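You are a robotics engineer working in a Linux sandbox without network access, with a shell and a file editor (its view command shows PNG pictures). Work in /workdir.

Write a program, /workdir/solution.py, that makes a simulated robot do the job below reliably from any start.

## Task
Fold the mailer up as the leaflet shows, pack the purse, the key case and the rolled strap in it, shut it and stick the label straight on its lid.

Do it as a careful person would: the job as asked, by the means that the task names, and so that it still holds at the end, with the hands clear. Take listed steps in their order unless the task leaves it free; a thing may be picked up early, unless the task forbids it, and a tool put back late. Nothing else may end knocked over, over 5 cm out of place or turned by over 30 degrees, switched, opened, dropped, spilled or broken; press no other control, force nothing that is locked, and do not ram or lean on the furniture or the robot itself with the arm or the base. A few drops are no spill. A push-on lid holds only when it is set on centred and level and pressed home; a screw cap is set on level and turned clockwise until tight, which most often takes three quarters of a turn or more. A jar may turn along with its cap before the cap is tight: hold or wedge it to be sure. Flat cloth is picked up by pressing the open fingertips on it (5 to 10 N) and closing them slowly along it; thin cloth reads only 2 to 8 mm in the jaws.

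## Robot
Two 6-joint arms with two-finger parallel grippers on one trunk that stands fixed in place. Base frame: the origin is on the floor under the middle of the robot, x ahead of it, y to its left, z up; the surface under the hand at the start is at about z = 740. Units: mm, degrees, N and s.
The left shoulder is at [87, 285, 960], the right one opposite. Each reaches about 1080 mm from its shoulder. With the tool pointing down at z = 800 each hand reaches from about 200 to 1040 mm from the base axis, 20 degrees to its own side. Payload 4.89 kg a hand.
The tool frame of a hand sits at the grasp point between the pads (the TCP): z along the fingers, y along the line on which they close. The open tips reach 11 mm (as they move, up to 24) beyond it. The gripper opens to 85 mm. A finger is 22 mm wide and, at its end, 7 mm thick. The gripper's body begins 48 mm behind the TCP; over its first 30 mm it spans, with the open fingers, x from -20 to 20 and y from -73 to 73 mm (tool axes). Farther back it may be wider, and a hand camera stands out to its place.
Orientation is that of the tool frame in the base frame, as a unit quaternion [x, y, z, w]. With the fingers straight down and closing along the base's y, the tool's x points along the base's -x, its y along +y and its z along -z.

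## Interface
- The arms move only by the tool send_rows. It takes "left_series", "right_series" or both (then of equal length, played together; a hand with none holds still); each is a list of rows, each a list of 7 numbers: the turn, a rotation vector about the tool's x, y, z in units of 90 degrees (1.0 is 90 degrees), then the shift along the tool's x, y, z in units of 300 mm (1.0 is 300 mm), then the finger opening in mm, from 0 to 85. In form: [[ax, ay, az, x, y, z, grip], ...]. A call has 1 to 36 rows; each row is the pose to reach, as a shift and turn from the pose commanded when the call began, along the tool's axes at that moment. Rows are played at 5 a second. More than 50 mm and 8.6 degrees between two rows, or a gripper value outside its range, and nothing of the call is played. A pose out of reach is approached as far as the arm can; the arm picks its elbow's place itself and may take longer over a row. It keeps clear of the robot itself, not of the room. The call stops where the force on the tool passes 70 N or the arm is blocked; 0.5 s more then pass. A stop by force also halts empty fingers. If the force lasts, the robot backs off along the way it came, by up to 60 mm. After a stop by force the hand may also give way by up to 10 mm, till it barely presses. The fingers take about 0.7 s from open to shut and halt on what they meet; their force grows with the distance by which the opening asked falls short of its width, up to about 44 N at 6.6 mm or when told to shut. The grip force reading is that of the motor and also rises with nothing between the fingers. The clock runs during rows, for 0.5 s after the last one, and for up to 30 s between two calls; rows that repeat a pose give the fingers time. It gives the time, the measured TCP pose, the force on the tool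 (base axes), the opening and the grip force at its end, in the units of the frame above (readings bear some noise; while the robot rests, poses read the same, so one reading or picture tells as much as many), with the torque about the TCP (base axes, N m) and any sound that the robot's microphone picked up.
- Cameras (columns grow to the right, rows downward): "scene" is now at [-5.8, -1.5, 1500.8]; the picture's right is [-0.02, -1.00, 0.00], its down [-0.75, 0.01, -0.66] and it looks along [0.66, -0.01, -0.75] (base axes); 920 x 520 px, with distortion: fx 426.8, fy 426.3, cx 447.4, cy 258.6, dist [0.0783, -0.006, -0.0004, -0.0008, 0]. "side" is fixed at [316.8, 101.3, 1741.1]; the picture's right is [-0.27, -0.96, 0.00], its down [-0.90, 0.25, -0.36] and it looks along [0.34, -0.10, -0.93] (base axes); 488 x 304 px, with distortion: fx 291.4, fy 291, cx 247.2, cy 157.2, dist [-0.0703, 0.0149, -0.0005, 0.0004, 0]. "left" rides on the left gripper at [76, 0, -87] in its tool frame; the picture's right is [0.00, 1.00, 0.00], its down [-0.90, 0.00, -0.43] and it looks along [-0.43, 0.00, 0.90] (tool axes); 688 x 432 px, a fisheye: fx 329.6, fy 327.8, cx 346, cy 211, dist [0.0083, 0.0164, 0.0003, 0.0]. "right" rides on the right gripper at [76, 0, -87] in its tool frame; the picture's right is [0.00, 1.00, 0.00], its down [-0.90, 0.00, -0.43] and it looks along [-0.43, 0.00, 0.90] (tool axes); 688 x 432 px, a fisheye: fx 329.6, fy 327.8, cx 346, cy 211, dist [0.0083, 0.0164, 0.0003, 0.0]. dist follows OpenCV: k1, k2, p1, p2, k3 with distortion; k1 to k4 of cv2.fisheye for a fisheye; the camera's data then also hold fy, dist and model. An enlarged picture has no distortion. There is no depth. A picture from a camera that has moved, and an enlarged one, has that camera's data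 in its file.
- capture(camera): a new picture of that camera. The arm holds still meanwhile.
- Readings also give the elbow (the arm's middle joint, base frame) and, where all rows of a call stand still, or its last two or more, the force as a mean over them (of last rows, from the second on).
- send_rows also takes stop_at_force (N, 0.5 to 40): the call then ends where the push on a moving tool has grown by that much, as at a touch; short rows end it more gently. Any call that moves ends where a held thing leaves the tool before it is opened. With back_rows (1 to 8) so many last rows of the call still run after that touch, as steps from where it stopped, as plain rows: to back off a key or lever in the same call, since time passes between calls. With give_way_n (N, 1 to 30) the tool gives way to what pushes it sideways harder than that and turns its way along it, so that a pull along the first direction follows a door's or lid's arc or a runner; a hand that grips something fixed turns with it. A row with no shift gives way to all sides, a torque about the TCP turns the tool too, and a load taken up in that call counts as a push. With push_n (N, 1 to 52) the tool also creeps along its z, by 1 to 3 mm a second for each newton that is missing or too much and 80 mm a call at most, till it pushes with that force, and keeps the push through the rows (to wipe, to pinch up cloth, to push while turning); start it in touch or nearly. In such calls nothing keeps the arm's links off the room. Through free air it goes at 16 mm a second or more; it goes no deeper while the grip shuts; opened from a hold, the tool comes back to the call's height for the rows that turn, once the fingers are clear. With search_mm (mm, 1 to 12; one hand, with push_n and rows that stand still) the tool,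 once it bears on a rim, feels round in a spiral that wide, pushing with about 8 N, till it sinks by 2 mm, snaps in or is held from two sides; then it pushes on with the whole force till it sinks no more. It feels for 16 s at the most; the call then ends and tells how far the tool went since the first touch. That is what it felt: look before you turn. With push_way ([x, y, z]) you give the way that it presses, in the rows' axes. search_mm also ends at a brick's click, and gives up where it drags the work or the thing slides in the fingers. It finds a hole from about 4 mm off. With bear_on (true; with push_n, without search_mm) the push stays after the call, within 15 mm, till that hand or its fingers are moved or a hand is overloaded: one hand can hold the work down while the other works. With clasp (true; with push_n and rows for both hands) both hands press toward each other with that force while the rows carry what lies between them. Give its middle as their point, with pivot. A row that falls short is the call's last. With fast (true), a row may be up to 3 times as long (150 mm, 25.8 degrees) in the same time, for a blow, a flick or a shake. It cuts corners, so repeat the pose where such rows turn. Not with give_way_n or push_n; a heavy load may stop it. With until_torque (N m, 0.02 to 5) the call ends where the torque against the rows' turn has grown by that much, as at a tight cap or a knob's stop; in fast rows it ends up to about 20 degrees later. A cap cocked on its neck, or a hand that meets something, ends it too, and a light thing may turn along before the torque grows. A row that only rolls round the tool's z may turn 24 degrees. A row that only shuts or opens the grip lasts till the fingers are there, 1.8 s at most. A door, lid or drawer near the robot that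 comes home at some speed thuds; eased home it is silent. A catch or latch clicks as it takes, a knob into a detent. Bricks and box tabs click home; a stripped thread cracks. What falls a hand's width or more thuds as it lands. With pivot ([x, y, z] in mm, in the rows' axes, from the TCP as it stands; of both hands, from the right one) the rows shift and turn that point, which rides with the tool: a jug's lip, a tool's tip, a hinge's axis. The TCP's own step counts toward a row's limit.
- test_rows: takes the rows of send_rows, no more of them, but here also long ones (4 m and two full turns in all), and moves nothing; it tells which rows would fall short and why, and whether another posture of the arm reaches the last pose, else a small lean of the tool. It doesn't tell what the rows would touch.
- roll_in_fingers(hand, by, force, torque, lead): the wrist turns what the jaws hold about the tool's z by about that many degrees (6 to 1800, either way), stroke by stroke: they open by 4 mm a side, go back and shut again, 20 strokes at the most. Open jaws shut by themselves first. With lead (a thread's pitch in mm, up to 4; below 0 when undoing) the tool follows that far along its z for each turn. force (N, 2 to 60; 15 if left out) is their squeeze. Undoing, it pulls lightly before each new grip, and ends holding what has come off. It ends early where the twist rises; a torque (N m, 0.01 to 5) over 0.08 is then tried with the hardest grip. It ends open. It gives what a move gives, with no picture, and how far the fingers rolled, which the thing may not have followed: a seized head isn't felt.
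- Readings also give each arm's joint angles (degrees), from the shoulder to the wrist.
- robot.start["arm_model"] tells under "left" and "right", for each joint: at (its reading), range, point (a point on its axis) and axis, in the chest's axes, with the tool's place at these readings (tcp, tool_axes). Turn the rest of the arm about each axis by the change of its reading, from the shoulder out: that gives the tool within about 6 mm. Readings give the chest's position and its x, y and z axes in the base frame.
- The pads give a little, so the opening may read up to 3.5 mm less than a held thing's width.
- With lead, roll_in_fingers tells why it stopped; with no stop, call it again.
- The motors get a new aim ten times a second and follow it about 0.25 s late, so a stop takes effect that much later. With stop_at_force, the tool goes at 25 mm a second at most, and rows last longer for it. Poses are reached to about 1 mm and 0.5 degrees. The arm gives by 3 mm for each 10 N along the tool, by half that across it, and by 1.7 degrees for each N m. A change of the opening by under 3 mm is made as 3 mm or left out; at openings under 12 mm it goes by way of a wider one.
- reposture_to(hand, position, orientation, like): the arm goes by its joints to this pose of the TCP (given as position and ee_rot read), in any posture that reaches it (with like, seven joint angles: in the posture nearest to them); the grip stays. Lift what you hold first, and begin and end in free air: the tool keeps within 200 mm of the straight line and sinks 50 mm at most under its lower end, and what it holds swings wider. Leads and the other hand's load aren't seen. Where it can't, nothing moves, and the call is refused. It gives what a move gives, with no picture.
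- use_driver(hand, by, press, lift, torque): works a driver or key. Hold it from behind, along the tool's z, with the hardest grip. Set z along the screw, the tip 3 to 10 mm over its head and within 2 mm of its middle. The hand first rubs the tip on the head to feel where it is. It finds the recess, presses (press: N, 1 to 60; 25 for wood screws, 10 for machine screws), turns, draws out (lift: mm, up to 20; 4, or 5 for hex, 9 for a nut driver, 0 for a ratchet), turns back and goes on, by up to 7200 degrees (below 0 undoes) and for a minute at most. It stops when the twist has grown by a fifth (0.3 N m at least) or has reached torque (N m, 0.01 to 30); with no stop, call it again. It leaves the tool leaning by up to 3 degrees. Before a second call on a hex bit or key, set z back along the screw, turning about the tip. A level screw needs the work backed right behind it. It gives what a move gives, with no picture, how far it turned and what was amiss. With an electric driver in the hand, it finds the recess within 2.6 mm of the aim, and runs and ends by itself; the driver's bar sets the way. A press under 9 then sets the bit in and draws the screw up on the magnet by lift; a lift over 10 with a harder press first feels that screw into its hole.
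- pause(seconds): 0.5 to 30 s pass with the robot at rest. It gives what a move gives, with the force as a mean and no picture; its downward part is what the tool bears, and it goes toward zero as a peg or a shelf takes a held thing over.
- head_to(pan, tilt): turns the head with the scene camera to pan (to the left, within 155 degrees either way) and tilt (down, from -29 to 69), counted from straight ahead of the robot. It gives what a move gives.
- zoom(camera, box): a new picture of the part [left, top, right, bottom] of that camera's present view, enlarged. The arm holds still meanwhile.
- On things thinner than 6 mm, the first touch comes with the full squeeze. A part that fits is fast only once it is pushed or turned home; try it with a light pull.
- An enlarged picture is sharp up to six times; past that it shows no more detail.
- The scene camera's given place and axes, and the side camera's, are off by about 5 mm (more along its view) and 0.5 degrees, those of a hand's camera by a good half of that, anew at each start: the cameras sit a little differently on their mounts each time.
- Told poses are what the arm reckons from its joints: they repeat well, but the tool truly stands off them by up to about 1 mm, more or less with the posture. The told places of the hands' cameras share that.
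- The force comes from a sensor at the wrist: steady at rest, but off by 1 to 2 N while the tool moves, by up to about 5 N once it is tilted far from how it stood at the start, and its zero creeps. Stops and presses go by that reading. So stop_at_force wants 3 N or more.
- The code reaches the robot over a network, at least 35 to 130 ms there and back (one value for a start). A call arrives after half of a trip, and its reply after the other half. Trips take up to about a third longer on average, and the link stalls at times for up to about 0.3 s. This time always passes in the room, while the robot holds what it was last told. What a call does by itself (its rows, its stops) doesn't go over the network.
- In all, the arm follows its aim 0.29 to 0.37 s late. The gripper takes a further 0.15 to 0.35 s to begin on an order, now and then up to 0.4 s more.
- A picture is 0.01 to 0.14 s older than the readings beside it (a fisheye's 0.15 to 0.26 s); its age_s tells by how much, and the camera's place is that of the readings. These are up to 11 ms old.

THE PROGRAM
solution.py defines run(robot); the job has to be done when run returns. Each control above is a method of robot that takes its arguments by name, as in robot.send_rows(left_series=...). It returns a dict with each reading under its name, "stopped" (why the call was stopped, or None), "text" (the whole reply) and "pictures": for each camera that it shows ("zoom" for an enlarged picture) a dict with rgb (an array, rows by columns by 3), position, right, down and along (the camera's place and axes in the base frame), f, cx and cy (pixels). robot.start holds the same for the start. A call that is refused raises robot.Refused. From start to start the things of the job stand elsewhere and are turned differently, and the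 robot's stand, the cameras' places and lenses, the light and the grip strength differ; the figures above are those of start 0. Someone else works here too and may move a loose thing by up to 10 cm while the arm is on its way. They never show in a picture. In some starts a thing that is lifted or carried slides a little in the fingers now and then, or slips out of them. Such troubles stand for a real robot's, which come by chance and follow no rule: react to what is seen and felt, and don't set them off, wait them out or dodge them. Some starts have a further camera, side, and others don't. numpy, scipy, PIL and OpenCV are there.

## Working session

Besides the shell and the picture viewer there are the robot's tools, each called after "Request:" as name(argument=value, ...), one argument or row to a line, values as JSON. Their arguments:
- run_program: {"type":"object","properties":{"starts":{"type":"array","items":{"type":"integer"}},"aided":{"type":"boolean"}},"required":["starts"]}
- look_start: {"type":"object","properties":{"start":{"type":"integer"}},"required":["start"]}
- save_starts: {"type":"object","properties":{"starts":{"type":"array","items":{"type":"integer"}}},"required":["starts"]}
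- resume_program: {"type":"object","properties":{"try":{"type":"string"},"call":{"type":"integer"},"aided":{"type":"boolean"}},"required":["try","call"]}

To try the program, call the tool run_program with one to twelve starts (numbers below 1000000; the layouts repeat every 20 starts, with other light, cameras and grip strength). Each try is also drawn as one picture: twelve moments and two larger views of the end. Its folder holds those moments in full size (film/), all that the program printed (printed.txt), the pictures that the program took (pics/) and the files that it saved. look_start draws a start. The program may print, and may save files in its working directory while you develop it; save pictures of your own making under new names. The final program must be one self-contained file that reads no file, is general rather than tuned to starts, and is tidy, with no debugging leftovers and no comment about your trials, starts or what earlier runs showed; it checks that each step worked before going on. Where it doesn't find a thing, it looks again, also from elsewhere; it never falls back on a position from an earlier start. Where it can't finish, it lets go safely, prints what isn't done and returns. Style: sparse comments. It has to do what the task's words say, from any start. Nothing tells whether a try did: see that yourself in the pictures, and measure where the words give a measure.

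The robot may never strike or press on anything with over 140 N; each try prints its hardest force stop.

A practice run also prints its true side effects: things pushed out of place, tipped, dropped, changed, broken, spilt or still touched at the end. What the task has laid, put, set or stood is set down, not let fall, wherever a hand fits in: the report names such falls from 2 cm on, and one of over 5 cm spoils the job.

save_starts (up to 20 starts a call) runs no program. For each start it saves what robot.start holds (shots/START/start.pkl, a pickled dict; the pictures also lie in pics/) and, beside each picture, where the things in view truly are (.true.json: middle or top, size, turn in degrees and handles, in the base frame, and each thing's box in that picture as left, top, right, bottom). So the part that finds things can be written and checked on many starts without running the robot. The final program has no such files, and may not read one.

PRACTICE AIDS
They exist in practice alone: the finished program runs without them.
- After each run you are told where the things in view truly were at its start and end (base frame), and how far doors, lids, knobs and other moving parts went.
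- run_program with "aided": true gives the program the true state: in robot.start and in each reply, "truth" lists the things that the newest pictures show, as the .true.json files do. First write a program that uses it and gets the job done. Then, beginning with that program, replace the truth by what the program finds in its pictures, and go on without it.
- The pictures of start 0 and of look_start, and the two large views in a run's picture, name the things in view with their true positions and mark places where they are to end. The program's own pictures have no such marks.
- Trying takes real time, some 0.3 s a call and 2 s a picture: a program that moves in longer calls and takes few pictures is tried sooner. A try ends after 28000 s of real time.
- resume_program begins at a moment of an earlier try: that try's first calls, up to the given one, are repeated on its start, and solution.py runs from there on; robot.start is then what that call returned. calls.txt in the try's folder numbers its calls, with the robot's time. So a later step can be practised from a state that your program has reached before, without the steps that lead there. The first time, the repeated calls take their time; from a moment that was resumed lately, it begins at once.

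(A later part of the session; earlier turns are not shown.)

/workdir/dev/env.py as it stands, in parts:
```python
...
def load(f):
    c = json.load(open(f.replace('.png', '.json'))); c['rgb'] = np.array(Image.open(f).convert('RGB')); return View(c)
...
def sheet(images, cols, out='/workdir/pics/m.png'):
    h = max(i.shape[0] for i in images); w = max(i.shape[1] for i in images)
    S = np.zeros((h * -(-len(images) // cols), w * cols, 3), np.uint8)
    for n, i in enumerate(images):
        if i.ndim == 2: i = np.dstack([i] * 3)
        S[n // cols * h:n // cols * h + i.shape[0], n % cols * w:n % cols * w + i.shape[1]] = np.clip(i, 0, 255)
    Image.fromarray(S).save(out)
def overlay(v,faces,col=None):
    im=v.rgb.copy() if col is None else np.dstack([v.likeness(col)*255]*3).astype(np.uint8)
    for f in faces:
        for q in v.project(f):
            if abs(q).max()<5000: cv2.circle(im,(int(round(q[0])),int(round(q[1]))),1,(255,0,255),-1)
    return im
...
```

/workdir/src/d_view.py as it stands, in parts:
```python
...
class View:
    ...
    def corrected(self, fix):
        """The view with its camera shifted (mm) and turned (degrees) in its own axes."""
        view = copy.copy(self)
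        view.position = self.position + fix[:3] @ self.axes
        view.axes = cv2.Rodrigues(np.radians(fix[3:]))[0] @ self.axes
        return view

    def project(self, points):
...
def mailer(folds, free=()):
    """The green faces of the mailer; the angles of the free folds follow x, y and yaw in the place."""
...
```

Request:
run_program(
  starts=[0,1,12,19],
  aided=true,
)

```text
start 0: the program ran to its end; ended at 475 s after 190 calls; force stops 0; side effects: none; picture: runs/058_start0/film.png
truly, at the start (base frame, mm): mailer middle [637.0, 42.0, 741.0], turned -81.0 degrees; purse middle [617.0, 347.0, 758.0], turned -77.0 degrees; mailer inside top [641.0, 43.0, 743.0], turned -81.0 degrees; key case middle [702.0, 357.0, 758.0], turned -88.0 degrees; rolled strap middle [786.0, 366.0, 759.0], turned 97.0 degrees; label middle [633.0, -272.0, 815.0], turned -82.0 degrees; label feeder middle [692.0, -263.0, 777.0], turned -82.0 degrees; mailer right inner wall middle [665.0, -138.0, 741.0], turned to 0.0 degrees (shut 90.0, open 0.0); mailer right wall top middle [660.0, -108.0, 741.0], turned to 0.0 degrees (shut 90.0, open 0.0); mailer right front ear middle [575.0, -82.0, 741.0], turned to -0.0 degrees (shut 90.0, open 0.0); mailer right outer wall middle [655.0, -77.0, 741.0], turned to -0.0 degrees (shut 90.0, open 0.0); mailer right back ear middle [734.0, -58.0, 741.0], turned to 0.0 degrees (shut 90.0, open 0.0); mailer front wall middle [557.0, 30.0, 741.0], turned to -0.0 degrees (shut 90.0, open 0.0); mailer left inner wall middle [610.0, 222.0, 741.0], turned to 0.0 degrees (shut 90.0, open 0.0); order board middle [702.0, 357.0, 744.0], turned -83.0 degrees; mailer right lid wing middle [813.0, -34.0, 741.0],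 turned to 0.0 degrees (shut 90.0, open 0.0)
truly, at the end (base frame, mm): mailer middle [614.0, 88.0, 741.0], turned -90.0 degrees; purse middle [603.0, 125.0, 752.0], turned 0.0 degrees; mailer inside top [618.0, 87.0, 743.0], turned -90.0 degrees; key case middle [648.0, 89.0, 752.0], turned -91.0 degrees; rolled strap middle [602.0, 54.0, 753.0], turned 96.0 degrees; label middle [633.0, -272.0, 815.0], turned -82.0 degrees; mailer tuck flap middle [658.0, 87.0, 920.0], turned to 41.7 degrees (shut 90.0, open 0.0); mailer lid middle [671.0, 87.0, 849.0], turned to -1.4 degrees (shut 90.0, open 0.0); mailer right lid wing middle [651.0, 7.0, 851.0], turned to 94.5 degrees (shut 90.0, open 0.0); mailer left lid wing middle [652.0, 167.0, 851.0], turned to 95.0 degrees (shut 90.0, open 0.0); order board middle [702.0, 356.0, 744.0], turned -83.0 degrees; mailer left back ear middle [646.0, 177.0, 768.0], turned to 89.5 degrees (shut 90.0, open 0.0); mailer left wall top middle [615.0, 178.0, 797.0], turned to 81.3 degrees (shut 90.0, open 0.0); mailer left outer wall middle [615.0, 181.0, 769.0], turned to 89.5 degrees (shut 90.0, open 0.0); mailer left inner wall middle [615.0, 174.0, 771.0], turned to 97.9 degrees (shut 90.0, open 0.0); mailer right wall top middle [614.0, -3.0, 797.0], turned to 81.8 degrees (shut 90.0, open 0.0)
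truly, parts that move: mailer right inner wall turns from 90 (shut) to 0 (open) degrees: 0 at the start, 0 to 109.6 on the way, 97.4 at the end; mailer right wall top turns from 90 (shut) to 0 (open) degrees: 0 at the start, 0 to 84.6 on the way, 81.8 at the end; mailer right front ear turns from 90 (shut) to 0 (open) degrees: -0 at the start, -22 to 91.2 on the way, 89.5 at the end; mailer right outer wall turns from 90 (shut) to 0 (open) degrees: -0 at the start, -0 to 90.5 on the way, 89.5 at the end; mailer right back ear turns from 90 (shut) to 0 (open) degrees: 0 at the start, -35.7 to 91 on the way, 89.5 at the end; mailer front wall turns from 90 (shut) to 0 (open) degrees: -0 at the start, -0 to 144.1 on the way, 90.1 at the end; mailer left inner wall turns from 90 (shut) to 0 (open) degrees: 0 at the start, 0 to 107.7 on the way, 97.9 at the end; mailer right lid wing turns from 90 (shut) to 0 (open) degrees: 0 at the start, 0 to 163.1 on the way, 94.5 at the end

start 1: the program ran to its end; ended at 427 s after 179 calls; force stops 0; side effects: parcel front is still touched; parcel flap is still touched; picture: runs/058_start1/film.png
truly, at the start (base frame, mm): mailer middle [743.0, 129.0, 741.0], turned -54.0 degrees; purse middle [686.0, 429.0, 758.0], turned -70.0 degrees; mailer inside top [746.0, 131.0, 743.0], turned -54.0 degrees; key case middle [769.0, 449.0, 758.0], turned -81.0 degrees; rolled strap middle [851.0, 470.0, 759.0], turned 104.0 degrees; label middle [788.0, -222.0, 815.0], turned -101.0 degrees; mailer right front ear middle [744.0, -10.0, 741.0], turned to -0.0 degrees (shut 90.0, open 0.0); mailer front wall middle [677.0, 81.0, 741.0], turned to 0.0 degrees (shut 90.0, open 0.0); mailer right wall top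 middle [831.0, 5.0, 741.0], turned to 0.0 degrees (shut 90.0, open 0.0); mailer right outer wall middle [813.0, 30.0, 741.0], turned to -0.0 degrees (shut 90.0, open 0.0); label feeder middle [847.0, -234.0, 777.0], turned -101.0 degrees; mailer right inner wall middle [849.0, -20.0, 741.0], turned to 0.0 degrees (shut 90.0, open 0.0); order board middle [769.0, 449.0, 744.0], turned -76.0 degrees; mailer left inner wall middle [637.0, 277.0, 741.0], turned to 0.0 degrees (shut 90.0, open 0.0); mailer left wall top middle [654.0, 252.0, 741.0], turned to 0.0 degrees (shut 90.0, open 0.0); mailer left back ear middle [742.0, 268.0, 741.0], turned to 0.0 degrees (shut 90.0, open 0.0)
truly, at the end (base frame, mm): mailer middle [672.0, 152.0, 742.0], turned -91.0 degrees; purse middle [663.0, 189.0, 752.0], turned -1.0 degrees; mailer inside top [676.0, 152.0, 743.0], turned -91.0 degrees; key case middle [708.0, 152.0, 752.0], turned -91.0 degrees; rolled strap middle [663.0, 120.0, 753.0], turned 103.0 degrees; label middle [788.0, -222.0, 815.0], turned -101.0 degrees; mailer front wall middle [618.0, 152.0, 769.0], turned to 89.8 degrees (shut 90.0, open 0.0); mailer tuck flap middle [702.0, 151.0, 902.0], turned to 87.7 degrees (shut 90.0, open 0.0); mailer left front ear middle [643.0, 242.0, 768.0], turned to 89.5 degrees (shut 90.0, open 0.0); mailer left inner wall middle [673.0, 238.0, 771.0], turned to 105.1 degrees (shut 90.0, open 0.0); mailer left wall top middle [673.0, 242.0, 798.0], turned to 73.9 degrees (shut 90.0, open 0.0); mailer right lid wing middle [726.0, 49.0, 850.0], turned to 0.2 degrees (shut 90.0, open 0.0); mailer lid middle [727.0, 151.0, 849.0], turned to 2.8 degrees (shut 90.0, open 0.0); mailer left outer wall middle [673.0, 245.0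, 769.0], turned to 89.7 degrees (shut 90.0, open 0.0); mailer left back ear middle [704.0, 242.0, 769.0], turned to 89.5 degrees (shut 90.0, open 0.0); mailer right wall top middle [671.0, 62.0, 797.0], turned to 82.4 degrees (shut 90.0, open 0.0)
truly, parts that move: mailer right front ear turns from 90 (shut) to 0 (open) degrees: -0 at the start, -20.7 to 94.5 on the way, 89.5 at the end; mailer front wall turns from 90 (shut) to 0 (open) degrees: 0 at the start, 0 to 143.7 on the way, 89.8 at the end; mailer right wall top turns from 90 (shut) to 0 (open) degrees: 0 at the start, 0 to 84.4 on the way, 82.4 at the end; mailer right outer wall turns from 90 (shut) to 0 (open) degrees: -0 at the start, -0 to 90.6 on the way, 89.5 at the end; mailer right inner wall turns from 90 (shut) to 0 (open) degrees: 0 at the start, -0.1 to 110.7 on the way, 96.7 at the end; mailer left inner wall turns from 90 (shut) to 0 (open) degrees: 0 at the start, 0 to 110.9 on the way, 105.1 at the end; mailer left wall top turns from 90 (shut) to 0 (open) degrees: 0 at the start, -0.7 to 80.8 on the way, 73.9 at the end; mailer left back ear turns from 90 (shut) to 0 (open) degrees: 0 at the start, -29 to 90 on the way, 89.5 at the end

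start 12: the program ran to its end; ended at 58 s after 39 calls; force stops 0; side effects: none; picture: runs/058_start12/film.png
truly, at the start (base frame, mm): mailer middle [482.0, -22.0, 741.0], turned -84.0 degrees; purse middle [493.0, 284.0, 758.0], turned -75.0 degrees; mailer inside top [486.0, -21.0, 743.0], turned -84.0 degrees; key case middle [578.0, 297.0, 758.0], turned -86.0 degrees; rolled strap middle [662.0, 309.0, 759.0], turned 99.0 degrees; label middle [510.0, -365.0, 815.0], turned -90.0 degrees; order board middle [578.0, 297.0, 744.0], turned -81.0 degrees; label feeder middle [570.0, -365.0, 777.0], turned -90.0 degrees; mailer right back ear middle [573.0, -127.0, 741.0], turned to 0.0 degrees (shut 90.0, open 0.0); mailer right inner wall middle [500.0, -203.0, 741.0], turned to 0.0 degrees (shut 90.0, open 0.0); mailer right wall top middle [497.0, -173.0, 741.0], turned to 0.0 degrees (shut 90.0, open 0.0); mailer right lid wing middle [654.0, -107.0, 741.0], turned to 0.0 degrees (shut 90.0, open 0.0); mailer right outer wall middle [494.0, -142.0, 741.0], turned to -0.0 degrees (shut 90.0, open 0.0); flannel middle [746.0, 495.0, 761.0], its own corners [[767.0, 484.0, 741.0], [671.0, 517.0, 741.0], [802.0, 422.0, 769.0], [876.0, 438.0, 745.0]], 25% lying open; mailer right front ear middle [414.0, -143.0, 741.0], turned to -0.0 degrees (shut 90.0, open 0.0); mailer back wall middle [563.0, -14.0, 741.0], turned to -0.0 degrees (shut 90.0, open 0.0)
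truly, at the end (base frame, mm): mailer middle [467.0, -24.0, 742.0], turned -90.0 degrees; purse middle [493.0, 284.0, 758.0], turned -75.0 degrees; mailer inside top [471.0, -24.0, 743.0], turned -90.0 degrees; key case middle [578.0, 297.0, 758.0], turned -86.0 degrees; rolled strap middle [662.0, 309.0, 759.0], turned 99.0 degrees; label middle [510.0, -365.0, 815.0], turned -90.0 degrees; mailer front wall middle [385.0, -25.0, 742.0], turned to 0.1 degrees (shut 90.0, open 0.0); mailer right front ear middle [387.0, -138.0, 742.0], turned to 0.1 degrees (shut 90.0, open 0.0); mailer left outer wall middle [466.0, 97.0, 742.0], turned to -0.0 degrees (shut 90.0, open 0.0); mailer left wall top middle [466.0, 127.0, 742.0], turned to 0.2 degrees (shut 90.0, open 0.0); mailer left inner wall middle [466.0, 158.0, 742.0], turned to -0.0 degrees (shut 90.0, open 0.0); mailer left front ear middle [386.0, 89.0, 742.0], turned to 0.0 degrees (shut 90.0, open 0.0); mailer left back ear middle [546.0, 90.0, 742.0], turned to 0.0 degrees (shut 90.0, open 0.0); mailer right outer wall middle [467.0, -145.0, 742.0], turned to -0.0 degrees (shut 90.0, open 0.0); mailer right wall top middle [468.0, -176.0, 742.0], turned to 0.8 degrees (shut 90.0, open 0.0); mailer back wall middle [548.0, -24.0, 742.0], turned to -0.0 degrees (shut 90.0, open 0.0)
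truly, parts that move: mailer right back ear turns from 90 (shut) to 0 (open) degrees: 0 at the start, 0 to 0 on the way, 0 at the end; mailer right inner wall turns from 90 (shut) to 0 (open) degrees: 0 at the start, 0 to 0 on the way, -0 at the end; mailer right wall top turns from 90 (shut) to 0 (open) degrees: 0 at the start, 0 to 0.8 on the way, 0.8 at the end; mailer right lid wing turns from 90 (shut) to 0 (open) degrees: 0 at the start, 0 to 0 on the way, 0 at the end; mailer right outer wall turns from 90 (shut) to 0 (open) degrees: -0 at the start, -0 to -0 on the way, -0 at the end; mailer right front ear turns from 90 (shut) to 0 (open) degrees: -0 at the start, -0 to 0.1 on the way, 0.1 at the end; mailer back wall turns from 90 (shut) to 0 (open) degrees: -0 at the start, -0 to -0 on the way, -0 at the end; mailer left inner wall turns from 90 (shut) to 0 (open) degrees: 0 at the start, 0 to 0 on the way, -0 at the end

start 19: the program ran to its end; ended at 371 s after 159 calls; force stops 0; side effects: none; picture: runs/058_start19/film.png
truly, at the start (base frame, mm): mailer middle [697.0, -22.0, 741.0], turned -123.0 degrees; purse middle [722.0, 445.0, 758.0], turned 176.0 degrees; mailer inside top [700.0, -24.0, 743.0], turned -123.0 degrees; key case middle [707.0, 361.0, 758.0], turned 165.0 degrees; rolled strap middle [692.0, 278.0, 759.0], turned -10.0 degrees; label middle [666.0, -299.0, 815.0], turned -126.0 degrees; mailer right wall top middle [614.0, -150.0, 741.0], turned to 0.0 degrees (shut 90.0, open 0.0); mailer right inner wall middle [598.0, -175.0, 741.0], turned to 0.0 degrees (shut 90.0, open 0.0); mailer right outer wall middle [631.0, -124.0, 741.0], turned to -0.0 degrees (shut 90.0, open 0.0); mailer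 right back ear middle [702.0, -161.0, 741.0], turned to 0.0 degrees (shut 90.0, open 0.0); order board middle [707.0, 361.0, 744.0], turned 170.0 degrees; label feeder middle [715.0, -334.0, 777.0], turned -126.0 degrees; mailer right front ear middle [568.0, -74.0, 741.0], turned to -0.0 degrees (shut 90.0, open 0.0); mailer right lid wing middle [778.0, -196.0, 741.0], turned to 0.0 degrees (shut 90.0, open 0.0); mailer back wall middle [765.0, -66.0, 741.0], turned to -0.0 degrees (shut 90.0, open 0.0); mailer front wall middle [629.0, 22.0, 741.0], turned to 0.0 degrees (shut 90.0, open 0.0)
truly, at the end (base frame, mm): mailer middle [614.0, 52.0, 741.0], turned -90.0 degrees; purse middle [605.0, 90.0, 752.0], turned 180.0 degrees; mailer inside top [618.0, 52.0, 743.0], turned -90.0 degrees; key case middle [649.0, 52.0, 763.0], turned 89.0 degrees; rolled strap middle [692.0, 278.0, 759.0], turned -10.0 degrees; label middle [666.0, -299.0, 815.0], turned -126.0 degrees; flannel middle [896.0, 545.0, 761.0], its own corners [[917.0, 535.0, 741.0], [821.0, 568.0, 741.0], [952.0, 473.0, 769.0], [1026.0, 489.0, 745.0]], 25% lying open; order board middle [707.0, 362.0, 744.0], turned 170.0 degrees; label feeder middle [715.0, -334.0, 777.0], turned -126.0 degrees
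truly, parts that move: mailer right wall top turns from 90 (shut) to 0 (open) degrees: 0 at the start, 0 to 83.6 on the way, 82.5 at the end; mailer right inner wall turns from 90 (shut) to 0 (open) degrees: 0 at the start, 0 to 109.4 on the way, 96.7 at the end; mailer right outer wall turns from 90 (shut) to 0 (open) degrees: -0 at the start, -0 to 90.4 on the way, 89.5 at the end; mailer right back ear turns from 90 (shut) to 0 (open) degrees: 0 at the start, -32.2 to 90.1 on the way, 89.5 at the end; mailer right front ear turns from 90 (shut) to 0 (open) degrees: -0 at the start, -20.1 to 90 on the way, 89.5 at the end; mailer right lid wing turns from 90 (shut) to 0 (open) degrees: 0 at the start, 0 to 0.3 on the way, 0.3 at the end; mailer back wall turns from 90 (shut) to 0 (open) degrees: -0 at the start, -0 to 149.2 on the way, 87.9 at the end; mailer front wall turns from 90 (shut) to 0 (open) degrees: 0 at the start, 0 to 143.5 on the way, 90.1 at the end
```

```bash
cd /workdir; cat runs/058_start0/log.txt | cut -c1-210; tail -4 runs/058_start1/log.txt;  tail -4 runs/058_start12/log.txt;  tail -5 runs/058_start19/log.txt; tail -2 runs/058_start0/calls.txt
```

```text
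== 0 survey the table call 0 t0
  look#5 survey [634.4  39.8 -81.1] err[ 1.8 -2.9 -0.1] sh0.52  | 
== 1 crease the back call 22 t34
  look#23 lay_square [636.9  42.8 -81.2] err[-0.8  0.  -0.2] sh0.91  | 
  look#25 square [637.   42.8 -81.2] err[-0.7  0.1 -0.2] sh0.67  | 
  look#30 square [621.7  44.3 -86.6] err[-0.3 -0.3  0.4] sh0.63  | 
  look#32 square [621.9  44.3 -86.6] err[-0.3 -0.1  0.4] sh0.65  | 
  look#37 square [617.9  44.4 -88.7] err[-0.4 -0.1  0.3] sh0.64  | 
  look#39 square [617.8  44.4 -88.7] err[-0.4 -0.2  0.3] sh0.67  | 
  look#44 square [616.1  43.9 -89.5] err[-0.9  0.2  0.5] sh0.65  | 
  look#54 crease_back [615.6  43.8 -89.4] err[-0.8 -0.4  0.6] sh0.81 back~34  | 
== 2 fold up the front wall call 54 t96
  look#55 lay_square [615.7  43.6 -89.3] err[-0.6 -0.3  0.7] sh0.83  | 
  look#63 fold_front [617.9  43.5 -88.7] err[-1.5 -0.1  0.3] sh0.54 back~34  | bw=33 fw=86 lfe=-9 rfe=-9
== 3 fold up the back wall call 63 t126
  look#71 fold_back [615.7  43.  -89.3] err[-1.  -0.3  0.7] sh0.62 back~90  | lbe=-17 lfe=-9 rfe=-9
== 4 fold in the left front ear call 71 t165
  look#73 hold [615.8  43.1 -89.3] err[-1.1 -0.2  0.7] sh0.59  | lbe=-17 lfe=-9 rfe=-9
  look#76 carry [560.1  44.2 -89.4] err[-1.2  0.1  0.6] sh0.35  | bw=86 fw=90 lbe=-17 rbe=-17 rfe=-9
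  look#79 fold_front_ear [560.3  43.2 -89.6] err[-0.2  0.3  0.4] sh0.50 back~84  | fw=90 lbe=-17 lfe=83 rfe=-9
== 5 fold in the left back ear call 79 t187
  look#82 fold_back_ear [560.4  44.  -89.6] err[-1.   0.4  0.4] sh0.62 back~80  | bw=80 fw=90 lfe=83 rbe=-17 rfe=-9
== 6 fold in the right front ear call 82 t199
  look#85 hold [560.   43.8 -89.6] err[-0.8  0.   0.4] sh0.79  | lfe=83 rfe=-9
  look#88 fold_front_ear [560.6  44.2 -89.2] err[-0.2 -0.4  0.8] sh0.53 back~80  | fw=90 lbe=86 lfe=83 rfe=85
== 7 fold in the right back ear call 88 t220
  look#90 carry [562.3  51.7 -83.8] err[-0.7  0.4  0.2] sh0.50  | fw=90 lbe=86 lfe=83 rfe=85
  look#93 fold_back_ear [561.7  52.4 -83.7] err[-0.3  0.8  0.3] sh0.60 back~83  | bw=82 fw=90 lbe=86 lfe=83 rfe=84
== 8 stand the back wall upright call 93 t235
  look#95 stand_back [561.7  52.5 -83.7] err[-0.4  0.7  0.3] sh0.59 back~86  | bw=86 fw=90 lbe=86 lfe=83 rfe=84
== 9 raise the right side call 95 t241
  look#97 carry [561.9  52.4 -89.7] err[-0.4  0.9  0.3] sh0.47  | bw=85 fw=90 lbe=86 lfe=83 rfe=84
  look#99 raise_side [561.7  52.6 -89.7] err[-0.6  0.7  0.3] sh0.39 right outer~38  | bw=84 fw=90 lbe=86 lfe=83 rfe=85
== 10 raise the left side call 99 t252
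  look#102 hold [561.7  52.9 -89.9] err[-0.9  0.7  0.1] sh0.50  | lfe=83 rfe=85 row=38
  look#105 raise_side [560.7  51.1 -89.7] err[0.9 0.7 0.3] sh0.34 left outer~37  | bw=83 fw=90 lfe=85 rbe=85 rfe=85 row=38
== 11 roll in the left side call 105 t272
    #109 > heard: click, click
  look#111 roll_in [560.6  52.8 -89.8] err[-0.8  0.6  0.2] sh0.57 back~88  | bw=88 fw=90 lfe=90 rbe=85 rfe=86 row=37
== 12 roll in the right side call 111 t291
  look#114 hold [560.5  52.6 -89.7] err[-0.6  0.5  0.3] sh0.82  | lfe=90 liw=98 low=90 lwt=81 rfe=86 row=37
    #118 > stopped in row 7 (right hand): the held thing left the tool; the commanded pose is now the measured one
    #120 > heard: click, click
  look#122 roll_in [562.8  53.7 -89.1] err[-0.6  1.8  0.9] sh0.59 back~89  | bw=89 fw=90 lbe=90 lfe=90 liw=98 low=90 lwt=81 rfe=90
== 13 move the box back from the edge call 122 t323
  look#124 carry [615.1  87.3 -88.9] err[-0.3  2.1  1.1] sh0.41  | bw=89 fw=90 lbe=90 lfe=90 liw=98 low=90 lwt=81 rfe=90
== 14 pack the purse call 125 t331
  look#126 pack [614.3  87.9 -90. ] err[-0.9  1.3 -0. ] sh0.67  | lbe=90 lfe=90 liw=98 low=90 lwt=81 rfe=90 row=90 rwt=82
    #135 > stopped in row 2 (left hand): the force on the tool changed by as much as was asked; the commanded pose now lies on the row's line, as far along as th
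  look#137 pack [614.8  87.7 -90. ] err[-0.7  1.8 -0. ] sh0.67  | lbe=90 lfe=90 liw=98 low=90 lwt=81 rfe=90 row=90 rwt=82
== 15 pack the key case call 138 t353
  look#139 pack [614.9  87.8 -90. ] err[-0.8  1.9 -0. ] sh0.66  | lbe=90 lfe=90 liw=98 low=90 lwt=81 rfe=90 row=90 rwt=82
    #148 > stopped in row 1 (left hand): the force on the tool changed by as much as was asked; the commanded pose now lies on the row's line, as far along as th
  look#150 pack [614.8  87.5 -90. ] err[-0.5  1.8 -0. ] sh0.65  | lbe=90 lfe=90 liw=98 low=90 lwt=81 rfe=90 row=90 rwt=82
== 16 pack the rolled strap call 151 t374
  look#152 pack [614.9  87.6 -90. ] err[-0.6  1.9 -0. ] sh0.66  | lbe=90 lfe=90 liw=98 low=90 lwt=81 rfe=90 row=90 rwt=82
    #161 > stopped in row 2 (left hand): the force on the tool changed by as much as was asked; the commanded pose now lies on the row's line, as far along as th
  look#163 pack [614.8  87.6 -90. ] err[-0.6  1.8 -0. ] sh0.66  | lbe=90 lfe=90 liw=98 low=90 lwt=81 rfe=90 row=90 rwt=82
== 17 fold the tuck flap call 164 t395
  look#166 hold [614.8  87.6 -90. ] err[-0.6  1.8 -0. ] sh0.68  | lbe=90 lfe=90 liw=98 low=90 lwt=81 rfe=90 row=90 rwt=82
  look#168 fold_tuck [615.7  88.3 -89.4] err[-0.3  0.7  0.6] sh0.53  | bw=89 fw=90 lbe=90 lfe=90 liw=98 low=90 lwt=81 rfe=90 riw=97
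  look#172 fold_tuck [615.1  87.7 -89.5] err[0.3 0.1 0.5] sh0.55 tuck~42  | bw=89 fw=90 lbe=90 lfe=90 liw=98 low=90 lwt=81 rfe=90 riw=97
== 18 fold the right wing call 172 t420
  look#173 fold_wing [615.   87.4 -89.5] err[0.6 0.  0.5] sh0.59  | bw=89 fw=90 lbe=90 lfe=90 liw=98 low=90 lwt=81 rfe=90 riw=97
  look#177 fold_wing [614.9  87.3 -89.6] err[ 0.7 -0.1  0.4] sh0.31  | bw=89 fw=90 lbe=90 lfe=90 liw=98 low=90 lwt=81 rfe=90 riw=97
== 19 fold the left wing call 177 t436
  look#180 hold [615.6  89.  -90.6] err[-1.   0.6 -0.6] sh0.47  | lfe=90 liw=98 low=90 lwt=81 rfe=90 riw=97 rlw=95 row=90 rwt=82
  look#182 fold_wing [615.1  88.5 -91. ] err[-1.5  1.1 -1. ] sh0.44  | bw=89 fw=90 lfe=90 rbe=90 rfe=90 riw=97 rlw=95 row=90 rwt=82
  look#186 fold_wing [620.9  89.  -91.9] err[-1.2  6.9 -1.9] sh0.31  | bw=89 fw=90 lfe=90 rbe=90 rfe=90 riw=97 rlw=94 row=90 rwt=82
== 20 shut the lid call 186 t463
  look#188 shut [622.4  89.  -90.7] err[-1.1  8.4 -0.7] sh0.56  | lfe=90 liw=98 llw=95 low=90 lwt=81 rfe=90 riw=97 rlw=94 row=90 rwt=82
TROUBLE 189 Trouble('a pose was out of reach') 
lbe=90 liw=98 llw=95 low=90 lwt=81 rlw=94 rwt=82 tf=42
  look#176 fold_tuck [677.7 152.6 -91.3] err[-0.7  5.7 -0.3] sh0.53  | bw=88 fw=90 lbe=90 lfe=90 liw=105 low=90 lwt=74 rfe=90 riw=97
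    #178 > stopped in row 16 (right hand): the arm was blocked (forearm on something outside); the commanded pose is now the measured one
TROUBLE 178 Trouble('stopped in row 16 (right hand): the arm was blocked (forearm on something outside); the commanded pose is now the measured one') 
fw=90 lbe=90 lfe=90 liw=105 low=90 lwt=74 lid=3 rwt=82 tf=88
  look#32 square [469.6 -24.4 -88.4] err[-0.6  0.7 -0.4] sh0.67  | 
  look#37 square [467.1 -23.9 -89.6] err[-0.1  0.1  0.4] sh0.66  | 
TROUBLE 38 Trouble('a pose was out of reach') 

  look#152 pack [619.4  52.9 -90.3] err[-0.9  5.4 -0.3] sh0.65  | fw=90 lbe=90 lfe=90 liw=101 low=90 lwt=78
== 16 pack the rolled strap call 153 t364
  look#154 pack [619.3  52.6 -90.3] err[-0.6  5.3 -0.3] sh0.66  | fw=90 lbe=90 lfe=90 liw=101 low=90 lwt=78
TROUBLE 158 Trouble("the rolled strap isn't where it was") 

189 474.6 s send_rows
190 474.7 s zoom
```

```bash
cd /workdir; ls runs/058_start0/pics | sed -n '1,14p;170,176p' | tr '\n' ' '; tail -3 runs/058_start0/moves.txt; tail -3 runs/058_start1/moves.txt;  tail -2 runs/058_start12/moves.txt; tail -3 runs/058_start19/moves.txt; for k in 1 19; do grep -E "look|>" runs/058_start$k/log.txt | grep -E "look#" | sed -E 's/\[[^]]*\] err/e/; s/\|.*//; s/ +/ /g; s/look//' | tr '\n' ';' | cut -c1-2600; echo; done
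```

```text
000_left.json 000_left.png 000_right.json 000_right.png 000_scene.json 000_scene.png 000_side.json 000_side.png 003_scene.json 003_scene.png 004_scene.json 004_scene.png 005_zoom.json 005_zoom.png #185 t463 fold_wing:1048 L[-201.  -80.  130.]F[0.2 0.7 0. ]w0.0
#187 t469 release:835 R[199. -80. 131.]F[-1.7 -0.8 -0.1]w0.0
#189 t475 shut:1058 R[ 12.  46. 207.]F[-0.8  0.2  0.6]w39.6 L[-170.  120.  110.]F[ 1.3 -0.2 -0.2]w0.0
#175 t417 hold:847 L[-28. -54.  28.]F[-1.2 -2.   0.4]w2.8
#177 t423 fold_tuck:1033 R[ 36.  54. 173.]F[ 1.   0.8 -0.3]w3.2
#178 t426 fold_tuck:1035 R[ 36.  38. 163.]F[-1.4  2.2 -2.8]w2.8
#36 t55 square:823 L[-126.   -1.   91.]F[0.  0.3 0.4]w0.0 R[125. -10.  90.]F[-0.9  0.2 -0.5]w0.0
#38 t58 crease_back:882 R[  55. -134.  -33.]F[-2.2 -0.8 -0.2]w0.0
#151 t364 pack:1019 L[-215.  -25.  106.]F[-0.2  0.3 -0.1]w78.1
#156 t367 pack:994 L[-215.  -25.  105.]F[ 0.3 -0.7 -0.1]w78.1
#157 t371 pack:999 L[-557.  289.   92.]F[ 0.2  0.  -0.1]w78.1
 #5 survey e[ 0.4 -0. -0.1] sh0.53 ; #23 lay_square e[-0.3 -0.5 -0.3] sh0.95 ; #25 square e[-0.1 -0.4 -0.4] sh0.74 ; #30 square e[-0.4 -0.2 0.5] sh0.67 ; #32 square e[-0.4 -0.1 0.6] sh0.75 ; #37 square e[-0.3 0.6 0.2] sh0.74 ; #39 square e[-0.3 0.5 0.2] sh0.76 ; #44 square e[-0.1 0.2 0.1] sh0.73 ; #46 square e[-0. 0.1 0.1] sh0.74 ; #51 square e[-0. 0.6 0.6] sh0.75 ; #61 crease_back e[-0.8 0.6 -0.2] sh0.86 back~34 ; #62 lay_square e[-0.8 0.7 -0.2] sh0.89 ; #70 fold_front e[-0.8 -0. 0.5] sh0.54 back~34 ; #78 fold_back e[-0.6 0.1 0.6] sh0.70 back~89 ; #80 hold e[-0.7 0.1 0.6] sh0.71 ; #83 carry e[0.2 0.7 0.4] sh0.35 ; #86 fold_front_ear e[-0. 1.2 0.2] sh0.55 back~84 ; #89 fold_back_ear e[-0.2 0.8 0.2] sh0.61 back~79 ; #92 hold e[-0.4 0.8 0.2] sh0.80 ; #95 fold_front_ear e[0.3 0.8 0.2] sh0.57 back~79 ; #98 fold_back_ear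 e[-0.4 1. 0.4] sh0.69 back~83 ; #100 stand_back e[-0.6 0.8 0.4] sh0.69 back~86 ; #102 raise_side e[-0.7 2.3 0.6] sh0.52 right outer~39 ; #105 hold e[-0.4 1.6 0.4] sh0.73 ; #108 raise_side e[ 1.5 1.6 -0.7] sh0.40 left outer~37 ; #114 roll_in e[ 0.2 1.4 -0.7] sh0.60 back~85 ; #117 hold e[ 0. 1.1 -0.6] sh0.82 ; #124 roll_in e[-0.6 1.7 0.6] sh0.66 back~88 ; #126 carry e[-1.2 5.9 -0.6] sh0.51 ; #128 pack e[-1.3 5.5 -0.4] sh0.70 ; #139 pack e[-1.3 5.4 -0.4] sh0.71 ; #141 pack e[-1.3 5.4 -0.4] sh0.70 ; #155 pack e[-0.6 4.8 -0.7] sh0.70 ; #157 pack e[-0.6 4.9 -0.6] sh0.71 ; #171 pack e[-0.5 4.6 -0.6] sh0.73 ; #174 hold e[-0.5 4.8 -0.6] sh0.72 ; #176 fold_tuck e[-0.7 5.7 -0.3] sh0.53 ;

 #5 survey e[-3. -0.4 0.3] sh0.71 ; #23 lay_square e[-0.2 -1. 0.1] sh0.96 ; #25 square e[-0.5 -1.1 0.2] sh0.72 ; #30 square e[-0.1 -0. 0.1] sh0.66 ; #32 square e[-0.4 0.3 0. ] sh0.74 ; #37 square e[-0.7 0.1 0.5] sh0.68 ; #39 square e[-0.9 0.4 0.5] sh0.70 ; #44 square e[-0.2 0.1 0.4] sh0.66 ; #54 crease_back e[-0.8 0.2 -0.4] sh0.85 back~34 ; #55 lay_square e[-0.4 0.4 -0.4] sh0.86 ; #63 fold_front e[-1. 0.1 -0.4] sh0.60 back~34 ; #71 fold_back e[-0.5 0.4 -0.2] sh0.62 back~90 ; #73 hold e[-0.5 0.4 -0.2] sh0.64 ; #76 carry e[0.1 0.6 0.2] sh0.34 ; #79 fold_front_ear e[-0.2 0.8 0.3] sh0.33 back~88 ; #82 fold_back_ear e[0.1 0.6 0.2] sh0.64 back~80 ; #85 hold e[0.1 0.9 0.3] sh0.81 ; #88 fold_front_ear e[-0. 0.6 0.2] sh0.55 back~80 ; #90 carry e[-0.3 0.7 0.2] sh0.61 ; #93 fold_back_ear e[-0.4 0.3 0.2] sh0.65 back~80 ; #95 stand_back e[-0.4 0.3 0.2] sh0.64 back~85 ; #97 raise_side e[-0.8 1.3 0.3] sh0.46 right outer~38 ; #100 hold e[-0.8 1. 0.1] sh0.57 ; #103 raise_side e[1.4 0.6 0.4] sh0.37 left outer~38 ; #110 roll_in e[-0.5 1.4 0.2] sh0.57 back~84 ; #113 hold e[-0.4 0.7 0.2] sh0.84 ; #121 roll_in e[0.4 0.8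 0.6] sh0.66 back~88 ; #123 carry e[-0.6 6.5 -0.5] sh0.46 ; #125 pack e[-0.7 5.6 -0.3] sh0.65 ; #136 pack e[-0.8 5.1 -0.3] sh0.65 ; #138 pack e[-0.6 5.1 -0.3] sh0.66 ; #152 pack e[-0.9 5.4 -0.3] sh0.65 ; #154 pack e[-0.6 5.3 -0.3] sh0.66 ;
```

View /workdir/runs/058_start1/film.png

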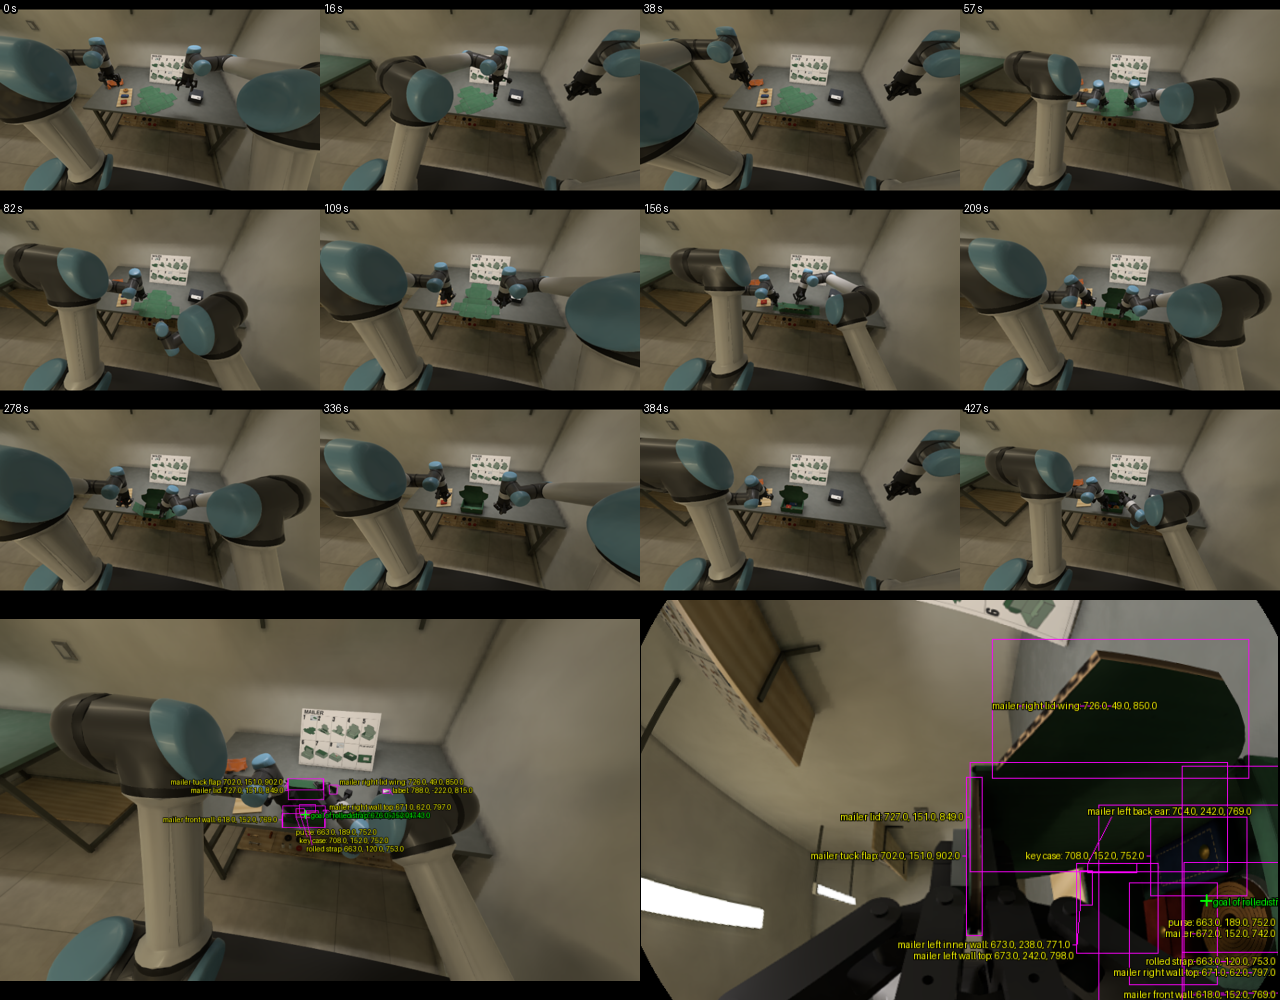

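```bash
cd /workdir; cat >> dev/env.py <<'E'
def run_looks(d):
    D=pickle.load(open(f'/workdir/runs/{d}/dev.pkl','rb')); pics=sorted(f for f in glob.glob(f'/workdir/runs/{d}/pics/*.png') if '/000_' not in f)
    for L in D['looks']: L['file']=pics[L['npic']-1] if L['npic']<=len(pics) else None
    return D['looks']
def look_view(L):
    v=load(L['file']); v.tint=np.float32(L['tint']['scene']); return v.corrected(L['fix']['scene'])
TN={'front wall':'front','back wall':'back','lid':'lid','tuck flap':'tuck',**{f'{s} {a}':f'{s} {b}' for s in('left','right') for a,b in [('front ear',)*2,('back ear',)*2,('outer wall','outer'),('wall top','top'),('inner wall','inner'),('lid wing','wing')]}}
def true_folds(L): return {**L['folds'],**{TN[n[7:]]:t['now'] for n,t in L['truth'].items() if 'now' in t and n[7:] in TN}}
def true_place(L): m=L['truth']['mailer']; return np.array([*m['centre'][:2],m['yaw']])
def crop(im,v,faces,pad=25):
    q=v.project(np.vstack(faces)); a=np.maximum(q.min(0)-pad,0).astype(int); b=(q.max(0)+pad).astype(int); return im[a[1]:b[1],a[0]:b[0]]
E
cat > dev/t12.py <<'E'
exec(open('/workdir/dev/env.py').read())
ims=[]
for d,n in [('058_start1',128),('058_start0',188),('058_start19',125)]:
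    L=[L for L in run_looks(d) if L['n']==n][0]; v=look_view(L); F=mailer(true_folds(L))(true_place(L),v.position); print(L['file'],v.rgb.shape)
    ims+=[crop(np.clip(v.rgb*1.8,0,255).astype(np.uint8),v,F),crop(overlay(v,F,'green'),v,F)]
sheet([cv2.resize(i,None,fx=1.4,fy=1.4) for i in ims[::2]+ims[1::2]],3)
E
python3 dev/t12.py; wc -l src/*
```

```text
/workdir/runs/058_start1/pics/159_zoom.png (518, 920, 3)
/workdir/runs/058_start0/pics/225_zoom.png (518, 920, 3)
/workdir/runs/058_start19/pics/156_zoom.png (518, 920, 3)
   64 src/a_base.py
   64 src/b_model.py
  121 src/c_rig.py
  203 src/d_view.py
   88 src/e_eyes.py
  134 src/f_ways.py
  480 src/g_job.py
 1154 total
```

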